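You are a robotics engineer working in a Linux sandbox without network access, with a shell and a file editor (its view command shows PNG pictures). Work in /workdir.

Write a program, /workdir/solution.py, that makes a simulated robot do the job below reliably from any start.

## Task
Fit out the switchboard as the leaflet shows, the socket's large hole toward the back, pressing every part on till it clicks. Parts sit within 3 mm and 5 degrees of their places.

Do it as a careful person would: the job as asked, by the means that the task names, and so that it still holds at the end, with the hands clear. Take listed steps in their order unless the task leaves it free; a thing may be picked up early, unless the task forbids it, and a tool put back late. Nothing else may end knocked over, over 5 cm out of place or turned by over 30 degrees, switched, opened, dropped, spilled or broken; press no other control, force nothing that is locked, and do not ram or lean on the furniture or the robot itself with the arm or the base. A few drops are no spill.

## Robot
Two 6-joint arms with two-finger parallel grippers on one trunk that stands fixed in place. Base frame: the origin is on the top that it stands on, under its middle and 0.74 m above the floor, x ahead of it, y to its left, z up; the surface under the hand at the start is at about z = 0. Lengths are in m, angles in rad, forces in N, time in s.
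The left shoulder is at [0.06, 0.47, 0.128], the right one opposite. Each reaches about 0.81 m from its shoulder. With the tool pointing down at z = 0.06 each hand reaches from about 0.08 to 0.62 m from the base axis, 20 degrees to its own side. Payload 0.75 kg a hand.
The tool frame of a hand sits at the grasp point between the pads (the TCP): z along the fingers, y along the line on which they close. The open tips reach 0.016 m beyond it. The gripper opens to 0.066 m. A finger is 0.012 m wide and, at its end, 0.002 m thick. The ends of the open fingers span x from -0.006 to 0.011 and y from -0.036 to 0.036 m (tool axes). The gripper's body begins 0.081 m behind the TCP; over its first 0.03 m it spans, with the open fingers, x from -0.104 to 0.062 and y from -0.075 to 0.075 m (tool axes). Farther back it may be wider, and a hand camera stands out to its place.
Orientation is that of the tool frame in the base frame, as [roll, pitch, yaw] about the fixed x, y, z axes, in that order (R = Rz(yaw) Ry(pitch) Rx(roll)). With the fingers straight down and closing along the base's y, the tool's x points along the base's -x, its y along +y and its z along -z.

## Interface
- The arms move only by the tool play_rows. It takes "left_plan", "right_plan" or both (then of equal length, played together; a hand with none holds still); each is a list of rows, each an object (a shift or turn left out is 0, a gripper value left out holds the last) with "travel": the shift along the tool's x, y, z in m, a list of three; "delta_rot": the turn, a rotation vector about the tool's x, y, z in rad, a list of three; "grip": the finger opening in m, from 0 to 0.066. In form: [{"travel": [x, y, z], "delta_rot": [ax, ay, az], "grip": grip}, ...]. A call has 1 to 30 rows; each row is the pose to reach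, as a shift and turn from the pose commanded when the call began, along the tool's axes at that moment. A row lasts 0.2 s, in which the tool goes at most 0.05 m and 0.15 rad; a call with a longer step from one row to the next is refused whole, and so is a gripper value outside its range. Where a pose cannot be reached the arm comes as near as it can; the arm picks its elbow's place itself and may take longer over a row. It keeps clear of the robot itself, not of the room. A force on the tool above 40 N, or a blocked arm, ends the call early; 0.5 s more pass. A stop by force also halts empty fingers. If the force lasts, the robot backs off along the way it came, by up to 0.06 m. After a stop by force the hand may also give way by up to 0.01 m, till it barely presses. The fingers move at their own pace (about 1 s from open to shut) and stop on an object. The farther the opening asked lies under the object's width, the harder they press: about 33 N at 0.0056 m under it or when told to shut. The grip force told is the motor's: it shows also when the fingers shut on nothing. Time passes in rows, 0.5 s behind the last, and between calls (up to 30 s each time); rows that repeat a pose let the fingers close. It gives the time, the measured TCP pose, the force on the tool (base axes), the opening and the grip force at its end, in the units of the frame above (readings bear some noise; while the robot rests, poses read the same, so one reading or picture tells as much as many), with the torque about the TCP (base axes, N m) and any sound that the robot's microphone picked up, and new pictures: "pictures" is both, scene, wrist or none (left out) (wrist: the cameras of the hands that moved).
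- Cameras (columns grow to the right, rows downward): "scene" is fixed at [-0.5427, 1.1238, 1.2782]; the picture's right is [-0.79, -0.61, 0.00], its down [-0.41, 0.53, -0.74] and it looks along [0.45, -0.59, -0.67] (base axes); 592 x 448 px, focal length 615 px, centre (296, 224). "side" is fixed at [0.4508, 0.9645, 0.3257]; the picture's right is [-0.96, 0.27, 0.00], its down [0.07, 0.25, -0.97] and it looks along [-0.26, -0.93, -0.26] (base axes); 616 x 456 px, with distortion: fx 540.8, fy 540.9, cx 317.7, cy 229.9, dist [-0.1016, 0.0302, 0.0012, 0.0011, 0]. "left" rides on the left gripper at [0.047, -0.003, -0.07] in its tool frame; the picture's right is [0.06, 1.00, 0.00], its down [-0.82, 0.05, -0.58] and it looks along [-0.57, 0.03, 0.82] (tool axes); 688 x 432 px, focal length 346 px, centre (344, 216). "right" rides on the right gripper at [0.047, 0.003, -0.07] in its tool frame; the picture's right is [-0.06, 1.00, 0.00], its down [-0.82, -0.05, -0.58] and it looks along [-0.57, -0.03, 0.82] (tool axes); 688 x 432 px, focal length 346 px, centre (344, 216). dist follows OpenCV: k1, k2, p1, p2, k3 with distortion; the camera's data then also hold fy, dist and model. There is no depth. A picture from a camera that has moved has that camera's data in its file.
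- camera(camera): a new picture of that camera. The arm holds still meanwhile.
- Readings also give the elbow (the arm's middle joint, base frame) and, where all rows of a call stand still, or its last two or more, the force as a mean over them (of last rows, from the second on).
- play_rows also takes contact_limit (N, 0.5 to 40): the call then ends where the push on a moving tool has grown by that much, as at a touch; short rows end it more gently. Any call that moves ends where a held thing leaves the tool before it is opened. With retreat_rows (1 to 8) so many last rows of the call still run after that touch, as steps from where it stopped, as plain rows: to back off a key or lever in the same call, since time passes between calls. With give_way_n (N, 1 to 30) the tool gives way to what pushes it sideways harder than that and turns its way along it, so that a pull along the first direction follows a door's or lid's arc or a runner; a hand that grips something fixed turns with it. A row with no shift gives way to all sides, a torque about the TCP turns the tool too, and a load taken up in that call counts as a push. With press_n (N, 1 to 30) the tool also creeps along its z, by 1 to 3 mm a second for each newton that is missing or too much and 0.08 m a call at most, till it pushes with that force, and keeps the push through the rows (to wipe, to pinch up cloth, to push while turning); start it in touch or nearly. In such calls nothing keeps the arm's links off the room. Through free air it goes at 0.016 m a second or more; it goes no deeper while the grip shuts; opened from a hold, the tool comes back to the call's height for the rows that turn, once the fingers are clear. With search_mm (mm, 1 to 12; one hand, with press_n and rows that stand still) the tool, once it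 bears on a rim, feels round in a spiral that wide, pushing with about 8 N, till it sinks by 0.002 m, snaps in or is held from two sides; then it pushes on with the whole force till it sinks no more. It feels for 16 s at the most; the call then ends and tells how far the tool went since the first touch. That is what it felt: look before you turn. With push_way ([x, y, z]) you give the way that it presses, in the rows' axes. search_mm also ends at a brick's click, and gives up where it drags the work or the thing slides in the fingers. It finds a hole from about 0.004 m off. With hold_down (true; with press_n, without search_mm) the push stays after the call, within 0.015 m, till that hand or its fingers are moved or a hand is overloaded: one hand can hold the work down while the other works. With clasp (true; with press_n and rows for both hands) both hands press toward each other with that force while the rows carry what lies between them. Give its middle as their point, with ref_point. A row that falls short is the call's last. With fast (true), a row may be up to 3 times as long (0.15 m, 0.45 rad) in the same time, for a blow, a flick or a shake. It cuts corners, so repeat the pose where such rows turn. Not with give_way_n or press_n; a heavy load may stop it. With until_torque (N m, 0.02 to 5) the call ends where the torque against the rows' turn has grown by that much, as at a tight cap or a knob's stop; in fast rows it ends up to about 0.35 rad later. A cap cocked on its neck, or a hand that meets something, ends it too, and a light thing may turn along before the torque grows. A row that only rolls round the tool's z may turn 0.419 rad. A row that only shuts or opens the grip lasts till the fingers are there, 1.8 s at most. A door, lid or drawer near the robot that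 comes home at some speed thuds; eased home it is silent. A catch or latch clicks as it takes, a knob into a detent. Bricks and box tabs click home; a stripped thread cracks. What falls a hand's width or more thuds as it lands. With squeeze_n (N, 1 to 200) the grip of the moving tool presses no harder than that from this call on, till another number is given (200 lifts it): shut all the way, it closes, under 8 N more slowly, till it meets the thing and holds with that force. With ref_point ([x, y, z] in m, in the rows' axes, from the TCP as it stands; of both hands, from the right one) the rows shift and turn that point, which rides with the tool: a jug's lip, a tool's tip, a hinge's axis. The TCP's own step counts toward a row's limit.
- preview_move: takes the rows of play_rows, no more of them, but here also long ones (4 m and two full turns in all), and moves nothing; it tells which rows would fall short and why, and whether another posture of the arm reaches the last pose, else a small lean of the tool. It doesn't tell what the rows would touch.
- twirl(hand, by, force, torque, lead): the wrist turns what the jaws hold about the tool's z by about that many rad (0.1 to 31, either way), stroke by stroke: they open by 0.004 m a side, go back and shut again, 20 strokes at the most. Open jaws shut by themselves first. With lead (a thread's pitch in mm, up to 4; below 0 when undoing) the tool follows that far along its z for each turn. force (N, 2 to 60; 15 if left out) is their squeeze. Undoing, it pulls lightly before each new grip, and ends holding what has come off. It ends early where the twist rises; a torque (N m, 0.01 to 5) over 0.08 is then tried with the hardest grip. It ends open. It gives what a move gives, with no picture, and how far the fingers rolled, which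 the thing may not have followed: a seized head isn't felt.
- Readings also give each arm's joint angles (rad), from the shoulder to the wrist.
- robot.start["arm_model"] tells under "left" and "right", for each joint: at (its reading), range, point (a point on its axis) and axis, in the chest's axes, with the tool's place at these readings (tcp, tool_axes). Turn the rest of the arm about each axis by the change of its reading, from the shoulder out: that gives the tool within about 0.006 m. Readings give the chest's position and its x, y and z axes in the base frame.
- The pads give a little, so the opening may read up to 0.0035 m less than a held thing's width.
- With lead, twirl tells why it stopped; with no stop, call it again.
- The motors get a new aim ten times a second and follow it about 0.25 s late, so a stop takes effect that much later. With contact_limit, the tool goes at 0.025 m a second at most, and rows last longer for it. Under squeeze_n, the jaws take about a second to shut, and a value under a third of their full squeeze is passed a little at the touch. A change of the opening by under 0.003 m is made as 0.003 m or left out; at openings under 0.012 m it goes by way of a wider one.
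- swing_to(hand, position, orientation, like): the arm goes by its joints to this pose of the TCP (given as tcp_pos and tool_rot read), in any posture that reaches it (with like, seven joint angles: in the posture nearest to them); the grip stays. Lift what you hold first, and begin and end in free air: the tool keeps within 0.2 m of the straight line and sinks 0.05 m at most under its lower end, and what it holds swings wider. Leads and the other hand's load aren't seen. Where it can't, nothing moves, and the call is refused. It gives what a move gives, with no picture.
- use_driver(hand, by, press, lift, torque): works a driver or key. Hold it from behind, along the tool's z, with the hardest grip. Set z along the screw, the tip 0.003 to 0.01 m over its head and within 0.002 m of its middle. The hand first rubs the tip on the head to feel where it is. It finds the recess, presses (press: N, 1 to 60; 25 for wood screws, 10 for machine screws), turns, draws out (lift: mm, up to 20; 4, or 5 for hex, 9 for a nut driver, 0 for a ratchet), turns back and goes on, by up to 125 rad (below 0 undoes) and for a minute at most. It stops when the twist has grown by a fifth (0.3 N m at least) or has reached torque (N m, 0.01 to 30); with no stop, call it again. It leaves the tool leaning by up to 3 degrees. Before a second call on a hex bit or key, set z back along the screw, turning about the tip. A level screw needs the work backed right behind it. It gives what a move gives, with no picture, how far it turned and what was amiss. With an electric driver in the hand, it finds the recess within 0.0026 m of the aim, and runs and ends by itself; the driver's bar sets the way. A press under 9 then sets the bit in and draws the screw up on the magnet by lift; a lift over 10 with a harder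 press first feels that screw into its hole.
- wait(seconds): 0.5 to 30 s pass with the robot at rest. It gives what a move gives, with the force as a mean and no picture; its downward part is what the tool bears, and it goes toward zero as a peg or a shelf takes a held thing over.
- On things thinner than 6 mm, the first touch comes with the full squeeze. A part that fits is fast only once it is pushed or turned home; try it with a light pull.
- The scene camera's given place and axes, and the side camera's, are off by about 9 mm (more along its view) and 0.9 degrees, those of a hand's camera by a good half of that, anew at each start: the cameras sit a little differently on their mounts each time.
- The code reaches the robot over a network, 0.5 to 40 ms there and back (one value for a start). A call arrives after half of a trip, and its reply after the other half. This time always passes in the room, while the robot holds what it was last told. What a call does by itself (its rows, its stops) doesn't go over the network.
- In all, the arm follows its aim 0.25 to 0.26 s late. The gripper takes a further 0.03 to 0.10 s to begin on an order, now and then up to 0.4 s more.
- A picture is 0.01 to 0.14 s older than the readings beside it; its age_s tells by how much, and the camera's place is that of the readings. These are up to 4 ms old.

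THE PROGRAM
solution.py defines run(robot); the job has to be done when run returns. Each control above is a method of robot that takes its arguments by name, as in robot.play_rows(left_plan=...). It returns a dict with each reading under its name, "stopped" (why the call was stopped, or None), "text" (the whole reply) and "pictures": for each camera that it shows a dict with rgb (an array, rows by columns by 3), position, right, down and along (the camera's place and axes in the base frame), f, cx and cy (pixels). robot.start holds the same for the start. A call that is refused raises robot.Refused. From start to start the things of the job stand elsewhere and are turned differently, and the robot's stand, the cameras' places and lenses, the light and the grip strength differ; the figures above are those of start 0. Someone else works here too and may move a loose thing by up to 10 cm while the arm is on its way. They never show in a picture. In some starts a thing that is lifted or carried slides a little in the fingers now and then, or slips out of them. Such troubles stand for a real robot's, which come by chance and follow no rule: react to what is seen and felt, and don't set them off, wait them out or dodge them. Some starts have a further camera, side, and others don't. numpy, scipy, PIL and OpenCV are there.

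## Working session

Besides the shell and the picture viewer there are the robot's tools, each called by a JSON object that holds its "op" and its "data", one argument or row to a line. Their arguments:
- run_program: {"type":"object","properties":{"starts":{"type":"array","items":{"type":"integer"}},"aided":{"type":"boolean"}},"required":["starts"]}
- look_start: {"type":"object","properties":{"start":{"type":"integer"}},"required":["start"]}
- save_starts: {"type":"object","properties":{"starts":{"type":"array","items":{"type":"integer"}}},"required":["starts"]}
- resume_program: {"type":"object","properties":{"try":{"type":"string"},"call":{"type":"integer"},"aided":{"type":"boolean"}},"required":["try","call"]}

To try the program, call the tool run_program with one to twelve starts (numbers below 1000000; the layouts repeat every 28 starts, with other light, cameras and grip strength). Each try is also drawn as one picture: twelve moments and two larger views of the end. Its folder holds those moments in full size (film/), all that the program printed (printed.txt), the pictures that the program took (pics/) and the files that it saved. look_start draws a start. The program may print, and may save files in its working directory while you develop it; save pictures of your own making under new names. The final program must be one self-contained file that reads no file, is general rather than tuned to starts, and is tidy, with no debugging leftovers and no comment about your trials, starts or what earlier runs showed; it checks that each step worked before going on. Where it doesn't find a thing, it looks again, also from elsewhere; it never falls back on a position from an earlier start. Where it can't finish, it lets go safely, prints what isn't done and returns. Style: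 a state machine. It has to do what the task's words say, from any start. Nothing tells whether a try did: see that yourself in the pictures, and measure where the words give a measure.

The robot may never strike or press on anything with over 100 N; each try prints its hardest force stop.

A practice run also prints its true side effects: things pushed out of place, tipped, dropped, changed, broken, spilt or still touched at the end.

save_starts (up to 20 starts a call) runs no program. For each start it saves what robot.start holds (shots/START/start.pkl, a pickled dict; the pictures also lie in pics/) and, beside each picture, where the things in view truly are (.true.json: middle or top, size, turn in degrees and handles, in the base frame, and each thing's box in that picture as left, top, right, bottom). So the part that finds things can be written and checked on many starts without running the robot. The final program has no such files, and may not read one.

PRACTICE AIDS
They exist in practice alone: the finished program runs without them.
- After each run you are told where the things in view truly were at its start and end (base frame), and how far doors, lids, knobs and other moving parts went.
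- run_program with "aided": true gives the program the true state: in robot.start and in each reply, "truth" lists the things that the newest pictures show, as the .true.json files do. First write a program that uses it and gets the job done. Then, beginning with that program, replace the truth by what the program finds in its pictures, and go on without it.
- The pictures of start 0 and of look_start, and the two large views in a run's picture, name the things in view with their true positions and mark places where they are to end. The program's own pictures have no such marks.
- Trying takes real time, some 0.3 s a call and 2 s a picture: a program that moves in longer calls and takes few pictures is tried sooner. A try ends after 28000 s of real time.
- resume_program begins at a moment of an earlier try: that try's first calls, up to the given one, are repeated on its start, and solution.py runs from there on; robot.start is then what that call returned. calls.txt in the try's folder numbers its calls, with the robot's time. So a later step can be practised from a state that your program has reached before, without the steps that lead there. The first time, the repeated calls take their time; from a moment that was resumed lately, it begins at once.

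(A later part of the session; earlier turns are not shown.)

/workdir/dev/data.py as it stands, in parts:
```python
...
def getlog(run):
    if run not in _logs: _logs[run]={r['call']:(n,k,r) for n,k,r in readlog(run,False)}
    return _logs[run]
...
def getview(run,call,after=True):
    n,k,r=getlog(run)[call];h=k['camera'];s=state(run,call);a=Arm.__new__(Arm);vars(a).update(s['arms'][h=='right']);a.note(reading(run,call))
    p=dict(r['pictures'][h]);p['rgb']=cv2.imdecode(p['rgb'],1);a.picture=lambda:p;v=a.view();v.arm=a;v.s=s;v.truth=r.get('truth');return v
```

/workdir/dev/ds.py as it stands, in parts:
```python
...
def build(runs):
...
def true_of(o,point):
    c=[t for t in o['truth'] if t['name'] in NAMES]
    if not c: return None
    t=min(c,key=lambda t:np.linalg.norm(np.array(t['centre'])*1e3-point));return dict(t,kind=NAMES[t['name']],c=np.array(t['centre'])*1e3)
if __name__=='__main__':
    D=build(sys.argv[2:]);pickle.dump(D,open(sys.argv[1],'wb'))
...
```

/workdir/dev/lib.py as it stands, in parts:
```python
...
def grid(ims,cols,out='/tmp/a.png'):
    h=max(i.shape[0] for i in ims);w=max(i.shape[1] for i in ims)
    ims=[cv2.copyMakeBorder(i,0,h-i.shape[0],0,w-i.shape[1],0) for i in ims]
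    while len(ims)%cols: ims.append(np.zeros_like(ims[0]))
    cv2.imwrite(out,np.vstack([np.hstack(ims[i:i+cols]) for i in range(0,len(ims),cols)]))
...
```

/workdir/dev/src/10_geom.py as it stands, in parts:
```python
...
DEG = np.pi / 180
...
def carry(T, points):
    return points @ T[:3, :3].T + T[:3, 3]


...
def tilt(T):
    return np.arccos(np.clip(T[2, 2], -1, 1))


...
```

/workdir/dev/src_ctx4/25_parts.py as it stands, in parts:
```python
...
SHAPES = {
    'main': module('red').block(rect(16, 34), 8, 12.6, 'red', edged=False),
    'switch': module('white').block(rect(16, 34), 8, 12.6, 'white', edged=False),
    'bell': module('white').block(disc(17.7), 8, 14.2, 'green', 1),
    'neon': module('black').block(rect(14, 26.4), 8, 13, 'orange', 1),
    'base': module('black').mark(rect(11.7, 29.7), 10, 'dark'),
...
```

```bash
cd /workdir/runs; sel(){ awk -v a=$2 -v b=$3 '{n=substr($1,2)+0} /^\[/&&n>=a&&n<=b' 019_start$1/notes.txt | cut -c1-170; }; sel 4 317 390 | grep -E "peck|push|heard|seated"; echo; sel 21 195 235 | grep -E "peck|push|heard|seated";  sel 21 400 450 | grep -E "peck|push|heard|seated"; grep "seated" 019_start4/notes.txt 019_start21/notes.txt | head -20| cut -c1-130
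```

```text
[325]    peck [-0. -0.] [ 0.1  0.4 12. ] from [ 0.4 -0.4 18.3 -0.2 -0.1  0.1] [-0.1 -0.1 10.8]
[326]    push 0 [ 0.4 -0.1 12.   0.1 -0.1  0.2] [-0.5 -0.9 13.8]
[327]    push 4 [ 0.1 -0.2  8.4  0.1 -0.1  0.4] [ 0.1 -0.9 11.6]
[328]    push 4 [ 0.1 -0.2  8.3  0.1 -0.1  0.4] [-0.4 -0.9 16.5]
[329]    push 8 [ 0.1 -0.2  8.2  0.4 -0.1  0.3] [-0.3 -2.5 18.3]
[337]    peck [-0.2  0. ] [-0.3 -0.5  9.4] from [ 0.  -0.3 16.4 -0.   0.1 -0.1] [-1.4 -2.7  4.4]
[338]    push 0 [ 0.   0.2  8.6  0.1 -0.2 -0.1] [ 0.4 -0.7 13.7]
[339]    push 4 [ 0.   0.2  8.5  0.1 -0.2 -0.1] [-1.1 -1.9 15.2]
[340]    push 8 [-0.   0.1  8.4  0.3 -0.1  0. ] [ 0.  -1.2 18.2]
[348]    peck [0.1 0.4] [-0.6  1.3 12.9] from [ 1.1  1.  17.1  0.   0.2  0. ] [5.6 9.5 0.1]
[354]    peck [-0.   0.5] [-0.1  0.4  9.6] from [-0.9 -0.2 14.  -0.3  0.4  0.1] [ 1.9  5.5 -1. ]
[355]    push 0 [0.2 0.1 8.5 0.2 0.  0.3] [-1.2 -2.  11. ]
[356]    push 4 [0.2 0.1 8.4 0.2 0.  0.3] [-3.4 -5.2 15.7]
[357]    push 8 [0.2 0.1 8.3 0.2 0.  0.3] [ -5.6 -11.3  16.1]
[365]    peck [0.8 0.7] [-0.1  3.  13.5] from [ 0.9 -1.5 17.3 -0.2  0.1 -0.2] [ 0.8  1.4 12.7]
[371]    peck [-1.8  0.9] [-4.7  1.5 23.1] from [ 1.2  4.1 23.2  0.4 -0.3  0.4] [ 1.6  0.  17.9]
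[377]    peck [0.3 0.4] [ 0.  -0.1  9.4] from [ 0.5 -0.1 18.  -0.2  0.1  0.4] [2.5 4.2 4. ]
[378]    push 0 [ 0.3  0.   8.4  0.2  0.1 -0.1] [-0.1 -0.7 10.9]
[379]    push 4 [ 0.3 -0.1  4.2  0.1  0.1  0.1] [0.5 0.4 8.8]
[380]    push 4 [0.3 0.1 2.3 0.2 0.  0. ] [-0.2  0.9 15.8]
[381]    push 4 [0.3 0.1 2.3 0.3 0.  0. ] [ 0.7 -0.9 15.2]
[382]    push 8 [0.3 0.1 2.2 0.3 0.  0. ] [-1.4 -1.7 15. ]
[383]    heard snap
[383]    push 12 [ 0.5  0.1 -1.5  0.1  0.1  0.1] [ 0.5  0.8 16.5]
[389]    seated [ 0.2  0.  -0.   0.   0.  -0.1] 0.99 | true switch [-2.6  1.9  0.2] t0 y-90

[201]    peck [0. 0.] [0.2 0.7 9.6] from [-0.8  0.7 20.9  0.1  0.2 -0.2] [-0.6 -1.2  3.8]
[202]    push 0 [ 0.2 -0.1  8.6 -0.1 -0.2  0.2] [ 0.3  0.4 13.1]
[203]    push 4 [ 0.2 -0.1  8.5 -0.1 -0.2  0.2] [-2.6 -3.8 14. ]
[204]    push 8 [ 0.2 -0.2  8.3  0.1 -0.3  0.2] [-1.5 -3.7 17.3]
[212]    peck [-0.  -0.2] [0.4 0.1 9.6] from [-0.1 -0.6 17.4 -0.1 -0.2  0.1] [-0.8 -2.   4.3]
[213]    push 0 [ 0.5 -0.4  8.4 -0.   0.2 -0.2] [-2.2 -2.   8.1]
[214]    push 4 [ 0.4 -0.6  8.1  0.4 -0.1 -0.1] [-3.4 -4.2 13.8]
[215]    push 8 [ 0.5 -0.5  8.   0.3 -0.1 -0.1] [-5.5 -7.7 15.4]
[223]    peck [ 0.3 -0.4] [ 0.3 -0.2  9.3] from [-0.4 -0.9 15.5 -0.1  0.3 -0.1] [-3.5 -7.   3. ]
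[224]    push 0 [-0.2 -0.1  8.5 -0.1 -0.2  0.2] [-1.7 -3.2  9. ]
[225]    push 4 [-0.1 -0.1  8.3 -0.  -0.2  0.3] [-3.1 -6.1 12.1]
[226]    push 8 [-0.1 -0.1  8.2  0.1 -0.3  0.2] [-1.  -0.9 18.1]
[234]    peck [-0.3  0.3] [0.4 0.6 9.6] from [-0.8  0.7 16.9 -0.2  0.3  0.3] [0.6 1.7 3.3]
[235]    push 0 [ 0.4 -0.1  8.  -0.1 -0.2 -0. ] [ 0.5  0.3 12.8]
[403]    peck [0.3 0.4] [ 0.3 -0.2  9.2] from [ 0.4 -1.  18.6  0.1  0.2 -0.1] [0.6 1.4 4. ]
[404]    push 0 [-0.4 -0.2  8.5  0.  -0.1 -0. ] [-0.4  0.9  7.5]
[405]    push 4 [-0.5 -0.3  8.2  0.4 -0.3  0. ] [ 0.  -1.6 11.4]
[406]    push 8 [-0.5 -0.4  8.1  0.4 -0.5  0. ] [-3.7 -6.  13.7]
[437]    peck [ 0. -0.] [-0.2  0.3 11.6] from [-1.1  1.  17.6  0.   0.3 -0. ] [-2.5 -4.1  7. ]
[438]    push 0 [ 0.2  0.3 11.5  0.2 -0.1  0.2] [-4.8 -6.6  9.5]
[439]    push 4 [ 0.3 -0.   5.5 -0.2  0.1  0.2] [-0.8 -1.6  6.3]
[440]    push 4 [ 0.5  0.1  2.7  0.  -0.1  0.1] [-0.7  0.3 15.5]
[441]    push 4 [ 0.4  0.   2.5  0.1 -0.2  0.2] [ 1.7  1.2 15.1]
[442]    push 8 [ 0.4  0.   2.4  0.1 -0.2  0.2] [ 0.  -0.2 15.6]
[443]    heard snap
[443]    push 12 [ 0.1 -0.2 -1.5  0.1 -0.2  0.2] [ 1.5  1.8 17.5]
[449]    seated [ 0.1 -0.  -0.   0.   0.  -0.1] 0.99 | true switch [-7.9  4.4 -0.2] t0 y90
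019_start4/notes.txt:[94]    seated [ 0.1 -0.  -1.5  0.1  0.   0.2] 0.96 | true main [-2.9  1.  -0.1] t0 y-90
019_start4/notes.txt:[131]    seated [ 0.2  0.1 -0.2  0.1  0.2  0. ] 0.91 | true base [-2.4  2.1  1. ] t0 y90
019_start4/notes.txt:[187]    seated [ 0.2 -0.1 -0.8 -0.   0.2 -0. ] 0.96 | true neon [-2.4  0.3 -0.3] t2 y90
019_start4/notes.txt:[389]    seated [ 0.2  0.  -0.   0.   0.  -0.1] 0.99 | true switch [-2.6  1.9  0.2] t0 y-90
019_start4/notes.txt:[422]    seated [ 0.  -0.3 -0.3  0.1  0.2 -0.2] 0.93 | true regulator [-2.7  1.3  0.6] t0 y90
019_start4/notes.txt:[458]    seated [-0.1 -0.  -0.4  0.1  0.3 -0.1] 0.82 | true socket [-2.7  1.5  0. ] t0 y-90
019_start4/notes.txt:[508]    seated [ 0.2  0.  -0.2 -0.   0.   0.1] 0.98 | true switch [-2.9  1.4 -0.6] t0 y-90
019_start4/notes.txt:[544]    seated [ 0.2  0.  -0.2  0.1  0.   0.2] 0.98 | true switch [-3.1  2.  -0.4] t0 y-90
019_start4/notes.txt:[580]    seated [-0.1  0.  -1.1 -0.1 -0.   0.2] 0.75 | true switch [-3.4  0.4  0.5] t0 y-90
019_start4/notes.txt:[608]    seated [-0.   0.6 -1.6 -0.3 -0.5 -0.1] 0.91 | true bell [-3.3  0.6 -0.5] t0 y-90
019_start4/notes.txt:[654]    seated [ 0.  -0.  -0.5 -0.7  0.1 -0. ] 0.96 | true knob [-3.2  1.  -0.2] t0 y164
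019_start21/notes.txt:[113]    seated [ 0.3  0.  -0.9 -0.   0.   0.1] 0.98 | true main [-8.1  2.9  0.3] t0 y-90
019_start21/notes.txt:[148]    seated [ 0.1  0.  -0.3 -0.1  0.  -0.2] 0.97 | true base [-8.1  4.6  0.7] t0 y90
019_start21/notes.txt:[181]    seated [ 0.1  0.  -0.6  0.   0.3  0.3] 0.93 | true neon [-7.8  3.1  1.1] t1 y90
019_start21/notes.txt:[449]    seated [ 0.1 -0.  -0.   0.   0.  -0.1] 0.99 | true switch [-7.9  4.4 -0.2] t0 y90
019_start21/notes.txt:[649]    seated [-0.1 -0.3 -0.5  0.2  0.2 -0.2] 0.97 | true regulator [-7.6  3.8  0.4] t0 y90
019_start21/notes.txt:[679]    seated [-0.1 -0.1 -0.5  0.1  0.3  0. ] 0.89 | true socket [-8.4  3.6 -0.1] t0 y-90
```

```bash
cd /workdir/dev; cat v1.py v4.py; python3 - <<'E'
from data import *
ims=[]
for run,c in (('019_start4',211),('019_start4',214),('019_start21',207)):
    L=getlog(run)
    while L[c][0]!='camera': c+=1
    v=getview(run,c);im=(255*(v.rgb[40:400,150:540,::-1]/255)**.7).astype(np.uint8);ims.append(cv2.resize(im,None,fx=1.5,fy=1.5,interpolation=cv2.INTER_CUBIC))
grid(ims,3)
E
```

```text
from data import *
run=sys.argv[1];ims=[]
for c in map(int,sys.argv[2:]):
    v=getview(run,c);s=state(run,c+1);b=s['bench'];B=board(tuple(b['done']));items=[];H=s['f']['hold']
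    if H is not None:
        S=SHAPES[s['part']['kind']];v.screens=[(B,b['box'])];im=draw(v,[(S,v.arm.tool@H,'')],1.4);v.screens=[];v.cover_shape(S,v.arm.tool@H)
    else: im=draw(v,[(SHAPES[p['kind']],p['T'],p['kind']) for p in s['loose']],1.4)
    im=draw(v,[(B,b['box'],'')],1.4,im);cv2.putText(im,str(c),(5,20),0,.7,(0,255,255));ims.append(im)
grid(ims,2)
from data import *
# crops of in-hand views: run call...
ims=[]
for a in sys.argv[1:]:
    if '_' in a: run=a;continue
    c=int(a);v=getview(run,c);s=state(run,c+1);b=s['bench'];B=board(tuple(b['done']));H=s['f']['hold'];S=SHAPES[s['part']['kind']]
    T=v.arm.tool@H if H is not None else s['part']['T']
    ims.append(crop(v,S,T,str(c),500))
grid(ims,3)
```

View /tmp/a.png

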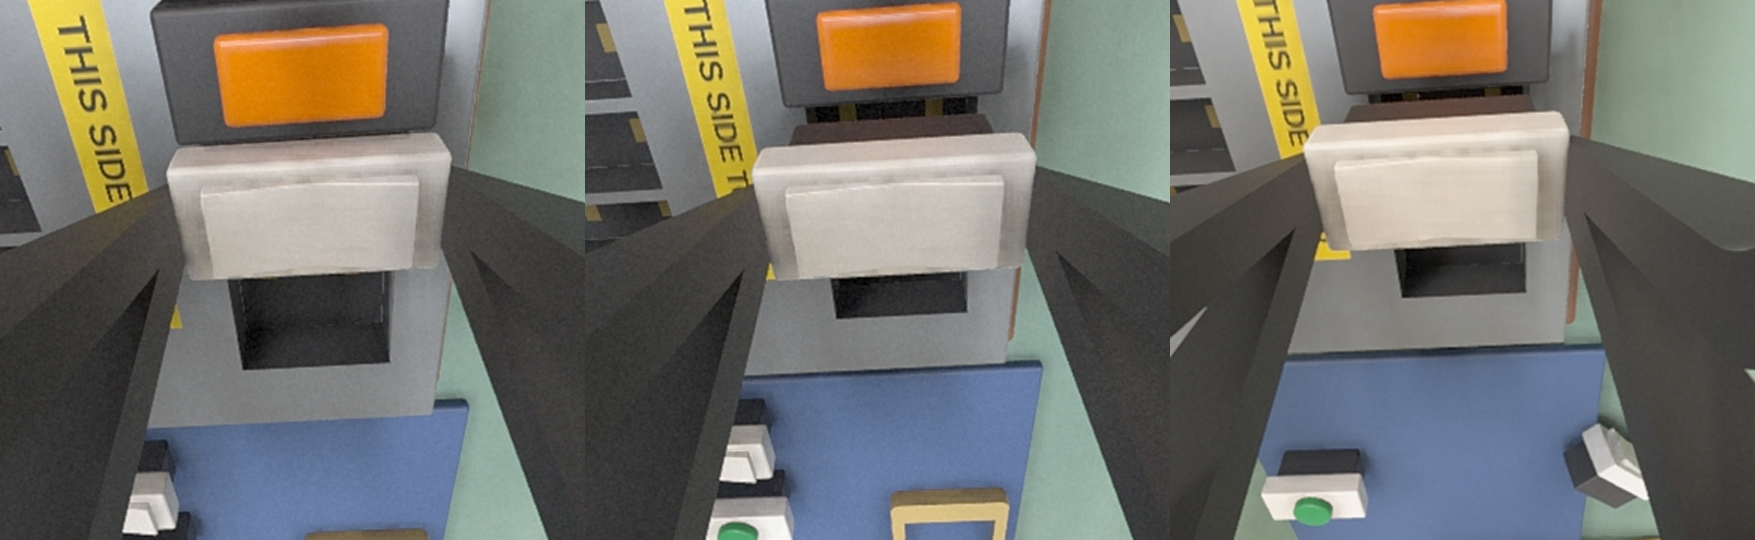

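```bash
cd /workdir/runs; grep -h "seated" 019*/notes.txt | sed -E 's/.*true ([a-z]+) .* t([0-9]+) y.*/\1 \2/' | sort | uniq -c | awk '{printf "%s t%s:%s  ", $2,$3,$1}'; echo; grep -h "hold" 019*/notes.txt | awk '/ t[0-9] /' | sed -E 's/.*true ([a-z]+) .* t([0-9]+) y.*/\1 \2/' | sort | uniq -c | awk '{printf "%s t%s:%s  ", $2,$3,$1}'; echo;  sel(){ awk -v a=$2 -v b=$3 '{n=substr($1,2)+0} /^\[/&&n>=a&&n<=b' 019_start$1/notes.txt | cut -c1-150; }; sel 4 140 187 | grep -E "hold|peck|push"; echo; sel 5 480 560 | grep -E "hold|peck|push|uncl" | head -40
```

```text
base t0:11  base t1:1  bell t0:8  bell t1:2  carrier t0:2  carrier t1:1  carrier t3:1  carrier t4:1  frame t0:9  knob t0:10  main t0:8  main t1:4  neon t0:1  neon t1:9  neon t2:2  regulator t0:12  socket t0:11  switch t0:37  switch t1:5  
base t0:41  base t1:8  base t2:4  bell t0:32  bell t1:15  carrier t0:12  carrier t1:8  carrier t2:8  carrier t3:12  carrier t4:18  carrier t5:3  frame t0:21  frame t1:10  frame t2:2  frame t4:1  frame t5:2  frame t6:2  knob t0:9  knob t1:17  knob t2:7  main t0:26  main t1:9  main t2:3  main t3:2  main t4:1  main t5:1  main t6:7  neon t0:26  neon t1:22  neon t2:3  regulator t0:21  regulator t1:24  regulator t2:1  regulator t3:1  regulator t8:2  socket t0:21  socket t1:32  socket t2:1  switch t0:153  switch t1:60  switch t2:4  switch t3:6  switch t4:4  switch t5:1  switch t7:2  
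[143]    hold [-0.4  0.1 -1.3  0.1 -0.  -0.1] 0.93 | true neon [-2.6  2.2  0.6] t0 y-90
[146]    hold [-0.1  0.   0.3  0.1  0.8 -0.1] 0.85 | true neon [-2.6  0.3  0.4] t1 y90
[148]    hold [-0.   0.  -0.   0.1  0.2 -0.1] 0.88 | true neon [-3.3 -0.6  0.9] t1 y90
[151]    peck [0. 0.] [ 0.2  0.7 12.8] from [-0.3 -1.3 19.1 -0.2  0.1 -0.2] [-0.5  1.8  8.4]
[154]    hold [-0.   0.   0.1  0.  -0.  -0.1] 0.81 | true neon [-3.2  0.3  0.8] t1 y90
[157]    peck [ 0.  -0.1] [-0.1  0.6 13.1] from [-0.1 -1.  18.5 -0.   0.1 -0.1] [0.5 2.2 8. ]
[160]    hold [ 0.   0.  -0.1  0.   0.  -0.1] 0.84 | true neon [-2.9 -0.3  0.5] t1 y90
[163]    peck [-0.4 -0.4] [ 0.1  0.6 12.3] from [-0.3 -0.6 17.7  0.2  0.3 -0.2] [  5.8 -10.2   0.6]
[166]    hold [ 0.   0.  -0.1  0.  -0.  -0.1] 0.85 | true neon [-2.8  0.5  0.7] t1 y90
[169]    peck [0.2 0.4] [ 0.1  0.7 12.9] from [ 0.7 -0.9 18.4 -0.1 -0.1  0.1] [-2.   1.5  8.6]
[172]    hold [-0.   0.   0.1  0.  -0.  -0.1] 0.83 | true neon [-3.3 -0.3  1.1] t1 y90
[175]    peck [-0.1 -0.6] [-0.1  0.5 10.8] from [ 1.7 -0.1 18.5 -0.1 -0.1 -0.2] [-0.6  0.4  3.4]
[176]    push 0 [ 0.4  0.   9.  -0.1 -0.2 -0.2] [-2.6  3.8  7.1]
[177]    push 0 [ 0.4  0.   8.5 -0.1 -0.2 -0.2] [-3.5  4.5  8.5]
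[178]    push 4 [ 0.8 -0.   4.3  0.2  0.  -0.2] [-5.   6.8  7.4]
[179]    push 4 [ 0.8 -0.   4.   0.2  0.  -0.2] [-2.3  4.1 13.2]
[180]    push 8 [ 0.5  0.2  3.1  0.2  0.  -0.1] [-2.2  4.4 17.4]
[181]    push 12 [ 0.7 -0.  -0.9  0.4  0.1 -0.1] [-3.6  6.6 15.6]

[489]    hold [ 1.6 -0.1 -3.6  0.  -3.8 -0. ] 0.97 | true carrier [-5.8 -0.6 -2.7] t0 y-90
[492]    hold [ 0.5  0.  -0.8  0.   0.3 -0. ] 0.95 | true carrier [-6.1  0.8 -3.8] t4 y90
[494]    hold [ 0.  0. -0.  0.  0. -0.] 0.95 | true carrier [-5.5  1.2 -4.6] t4 y90
[497]    peck [-0. -0.] [0.9 0.5 8.2] from [ 0.6 -0.7 11.5 -0.3 -0.2  0.1] [-0.4  0.5 13.2]
[500]    hold [ 0.1  0.  -0.3  0.  -0.3 -0. ] 0.96 | true carrier [-5.7  1.1 -4.7] t4 y90
[503]    peck [-0.1  0.2] [0.3 0.8 8. ] from [ 0.4 -0.3 12.5 -0.  -0.1 -0. ] [-1.9  1.8 11.3]
[506]    hold [-0.  0.  0.  0. -0. -0.] 0.96 | true carrier [-5.3  0.8 -4.2] t4 y90
[509]    peck [-0.1  0. ] [0.6 0.7 8.7] from [ 0.6 -0.6 12.1 -0.  -0.2 -0.3] [-3.   5.  11.5]
[512]    hold [ 0.   0.  -0.1  0.  -0.  -0. ] 0.96 | true carrier [-5.2  0.9 -4.2] t4 y90
[515]    peck [-0.4 -0.2] [0.6 0.9 8. ] from [-0.1 -0.2 11.8  0.1 -0.3 -0.1] [-0.6  2.5 13.5]
[518]    hold [ 0.1  0.1 -0.1  0.  -0.1 -0. ] 0.97 | true carrier [-5.9  1.  -4.4] t4 y90
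[521]    peck [-0.  -0.9] [ 1.2 -2.  12.7] from [-2.1 -0.9 12.6 -0.1  0.2 -0.2] [-3.3  3.7 18.6]
[524]    hold [ 0.   0.1 -0.2  0.  -0.2 -0. ] 0.96 | true carrier [-6.   1.  -5.4] t4 y90
[527]    peck [ 0.2 -0.1] [0.3 0.6 8.8] from [ 0.6 -0.5 11.6 -0.2 -0.1  0.2] [-2.2  3.7 11.1]
[530]    hold [-0.1  0.1  0.1  0.   0.1 -0. ] 0.97 | true carrier [-5.8  1.3 -4.1] t4 y90
[533]    peck [-1.1 -2.2] [ 0.6 -2.7 12.5] from [-2.8 -0.4 12.5 -0.3 -0.1 -0.1] [-3.3  5.6 17.7]
[536]    hold [-0.   0.1  0.1  0.   0.  -0. ] 0.96 | true carrier [-6.   1.  -4.2] t4 y90
[539]    peck [ 0.5 -0.3] [ 0.5  1.3 11.9] from [ 1.4 -0.5 12.1 -0.2 -0.1  0.2] [-1.6  4.  16.8]
[542]    hold [ 0.   0.1 -0.1  0.  -0.1 -0. ] 0.97 | true carrier [-5.8  1.2 -5.1] t4 y90
[545]    peck [-0.5 -0.2] [0.3 0.5 8.4] from [-0.6 -0.2 12.8 -0.1  0.  -0. ] [-2.8  5.  11.4]
[548]    hold [-0.   0.1  0.   0.  -0.  -0. ] 0.96 | true carrier [-6.1  1.4 -4.5] t4 y90
[551]    peck [ 1.6 -0. ] [ 1.1  1.4 11.9] from [ 1.3 -1.1 12.4 -0.2 -0.1  0.1] [-4.1  6.1 20. ]
[555]    hold [-0.4 -0.1  1.4  0.   1.5 -0. ] 0.87 | true carrier [-5.3  1.  -3.6] t4 y90
[557]    hold [-0.  -0.2 -0.3 -0.  -0.7 -0. ] 0.95 | true carrier [-6.2 -0.1 -2.6] t2 y-60
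```

```bash
cd /workdir/dev; rm /tmp/d18.pkl /tmp/later.pkl /tmp/close*.pkl /tmp/boxviews.pkl; cat > ds2.py <<'E'
from ds import *
from data import _logs
runs=[os.path.basename(d) for d in sorted(glob.glob('/workdir/runs/%s*'%sys.argv[1]))]
for run in runs:
    D=build([run])
    for o in D: o['truth']=[t for t in o['truth']]
    pickle.dump(D,open('/tmp/ds_%s.pkl'%run,'wb'))
E
cat >> ds.py <<'E'
def load(pat,role=None):
    for f in sorted(glob.glob('/tmp/ds_%s*.pkl'%pat)):
        for o in pickle.load(open(f,'rb')):
            if role is None or o['role'].startswith(role): yield o
E
python3 - <<'E'
s=open('/workdir/dev/ds.py').read();i=s.index("if __name__");j=s.index('def load');open('/workdir/dev/ds.py','w').write(s[:i]+s[j:])
E
time python3 ds2.py 019
cat > q20.py <<'E'
from ds import *
R={}
for o in load('019','hold'):
    s=o['s'];k=s['part']['kind'];S=SHAPES[k]
    if o['role']=='hold_CARRY': H=s['f']['hold'];lev=tilt(s['part']['T'])<1.5*DEG;n=0;H1=o['s2']['f']['hold'];t1=true_of(o,carry(o['tool']@H,S.middle))['tilt']
    if o['role']=='hold_INSERT' and lev and n==0:
        n=1;t=true_of(o,carry(o['tool']@H,S.middle));He=o['s2']['f']['hold'];ax=o['tool'][:3,1]
        p=lambda H:np.cross(Z,(o['tool']@H)[:3,2])@ax/DEG
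        R.setdefault(k,[]).append('%d|%.1f %.1f %.1f|%d'%(t1,p(H),p(H1),p(He),t['tilt']))
for k in R: print(k,'  '.join(R[k]))
E
python3 q20.py
```

```text
base 0|0.1 -0.1 0.2|0  0|0.8 0.4 2.1|0  0|0.4 -0.0 0.3|0  0|0.5 -0.3 -0.1|0  0|0.7 -0.1 -0.0|0  0|0.7 -0.2 0.2|0  0|0.3 -0.3 0.0|0  0|0.3 -0.3 -0.1|1  0|0.3 0.0 0.3|0  0|0.1 -0.4 -0.2|0  0|0.6 0.1 0.2|0  0|0.3 -0.5 0.1|0
neon 0|-0.3 -0.8 0.3|1  0|-1.3 -1.4 0.3|1  0|-0.1 -0.4 0.6|1  0|-1.2 -1.1 -0.1|1  0|-1.0 -1.1 0.1|2  0|-0.2 -0.2 0.4|0  0|-0.5 -0.7 0.1|1  0|-0.6 -0.6 0.4|1  0|-0.5 -0.1 0.3|1  0|-0.4 -0.3 0.1|1  0|-0.3 -0.2 0.1|1  0|-0.6 -0.7 -0.2|1
switch 0|-0.2 -0.7 -0.2|1  0|-0.8 -1.1 -0.0|0  0|-0.1 -0.7 0.6|0  0|0.1 -0.1 0.3|0  0|1.0 -0.3 -0.1|1  0|0.7 -0.9 0.2|0  0|-0.9 -1.2 -0.1|0  0|-0.1 -0.2 0.3|0  0|-0.1 -0.6 0.0|1  0|0.2 -0.4 0.6|0  0|-0.3 -0.7 0.3|0  0|-0.8 -1.5 -0.7|1  0|0.1 -0.3 0.2|0  0|0.5 -0.1 1.0|1  0|-0.6 -0.0 0.0|0  0|-0.6 -0.4 0.1|0  0|0.2 -0.4 -0.1|0  0|-0.4 -1.3 0.4|0  0|0.5 -0.2 1.5|1  0|0.8 -0.4 -0.1|1  0|-0.2 -0.9 -0.2|0  0|-0.2 -0.8 -0.1|1  0|-0.4 -0.6 0.1|0  0|-0.2 -0.6 0.3|0  0|-0.4 -0.6 0.1|0  0|0.5 -0.7 -0.0|1  0|-0.4 -0.7 0.4|0  0|-0.7 -1.1 0.0|0  0|0.2 -0.7 0.0|0  0|0.2 -0.7 -0.1|0  0|-0.1 -0.3 0.3|0  0|0.1 -0.7 -0.0|0  0|0.0 -0.9 -0.0|0  0|0.1 -0.5 0.5|0  0|0.1 -0.3 0.5|0  0|-0.2 -0.5 0.5|0  0|-0.1 -0.7 0.1|0  0|-1.3 -1.6 -0.0|0  0|-0.8 -0.4 0.0|1  0|-0.6 -0.5 0.0|0  0|-5.5 -6.1 0.4|0  0|-0.3 -1.2 -0.2|0  0|-1.8 -1.3 0.0|0  1|-0.5 -0.8 0.1|0  0|0.0 -1.0 -0.1|0
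regulator 0|-0.6 -0.4 -0.1|1  0|-0.8 -0.7 -0.7|1  0|-0.5 -0.5 -1.2|1  0|-0.6 -0.1 0.2|0  0|0.1 -0.3 -0.1|0  0|0.3 0.0 0.4|1  0|-0.0 -0.6 0.1|0  1|0.2 -0.3 0.2|1  0|-2.2 -2.7 0.1|0  0|0.2 -0.7 -0.2|1  0|0.3 -0.0 0.1|0  0|0.5 -0.2 0.2|1  0|0.5 1.0 1.0|0
socket 0|0.3 -0.1 0.3|1  0|0.6 -0.3 0.1|1  0|0.4 -0.2 0.3|1  0|-0.2 -0.6 -0.3|0  0|0.5 -0.4 0.5|1  0|0.4 -0.6 0.4|1  0|0.5 0.0 0.4|1  0|0.7 -0.4 -0.0|1  0|-0.2 -0.3 0.0|0  0|0.5 -0.1 0.2|1  0|0.4 0.0 0.1|0  0|0.3 -0.4 0.1|1
bell 0|-0.1 -0.5 0.1|0  0|0.3 0.0 0.5|0  0|0.5 -0.3 0.3|0  0|-0.1 -0.6 -0.1|0  0|-0.0 -0.5 -0.1|0  0|0.4 -0.1 0.6|1  0|0.2 -0.3 0.6|0  0|-0.1 -1.0 0.0|0  0|0.1 -0.4 -0.0|0  0|0.2 -0.4 -0.0|0  0|-0.0 -1.1 0.0|0
carrier 0|1.1 0.4 0.4|1  0|3.7 0.6 2.1|5  0|1.2 0.2 0.6|1  0|4.0 3.2 0.3|4  0|3.6 -0.3 0.0|4  0|3.0 0.2 -0.2|3  0|2.3 1.0 -1.4|2  0|2.5 0.1 -0.3|2  0|0.6 -0.6 0.4|1
frame 0|-0.4 -0.1 0.0|0  0|-0.0 -0.2 -0.3|0  0|0.0 0.1 0.1|0  1|-0.2 0.0 -0.1|0
knob 0|-1.2 -0.1 -0.1|1  0|-1.2 -0.1 -0.1|2  0|-0.7 -0.0 0.1|1  0|-0.5 0.1 0.1|1  0|-0.1 0.3 0.3|1  0|-1.2 -0.3 -0.0|2  0|-0.2 0.0 -0.1|1
main 0|0.2 -0.3 -0.2|1  0|-0.6 -0.8 -0.5|1  0|-0.6 -1.4 0.5|0  0|-0.1 -0.5 0.1|0  0|0.2 -0.3 -0.2|1  0|-0.6 -1.1 0.1|0  0|0.0 -0.3 0.2|0  0|-0.1 -0.3 0.4|0  0|-2.8 -3.1 -0.3|0  0|-0.1 -0.2 0.3|0
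real	0m20.350s
user	0m14.896s
sys	0m3.667s
```

```bash
cd /workdir/dev; wc -l src/*; ls
```

```text
   97 src/10_geom.py
  100 src/20_shape.py
   61 src/25_parts.py
  268 src/30_view.py
  192 src/35_search.py
  119 src/40_model.py
  194 src/50_arm.py
  134 src/60_bench.py
  139 src/70_plan.py
  525 src/80_job.py
 1829 total
a1.py
a2.py
b1.py
b2.py
b3.py
ba.py
ba2.py
base.py
build.py
c1.py
c2.py
c3.py
c4.py
c5.py
c6.py
c7.py
data.py
ds.py
ds2.py
e1.py
e2.py
ed.py
eng0.py
f1.py
f2.py
geo.py
k1.py
k2.py
kin.py
lib.py
lint.py
m1.py
m2.py
mont.py
p1.py
p2.py
p3.py
plot.py
q1.py
q10.py
q11.py
q12.py
q13.py
q14.py
q15.py
q16.py
q17.py
q18.py
q19.py
q2.py
q20.py
q3.py
q4.py
q5.py
q6.py
q7.py
q8.py
q9.py
r.py
rec.py
rect.py
s1.py
s2.py
s3.py
sm.py
src
src_ctx4
t1.py
v1.py
v2.py
v3.py
v4.py
w1.py
x1.py
x1a.py
x1b.py
x2.py
x3.py
x4.py
x5.py
xh.py
```

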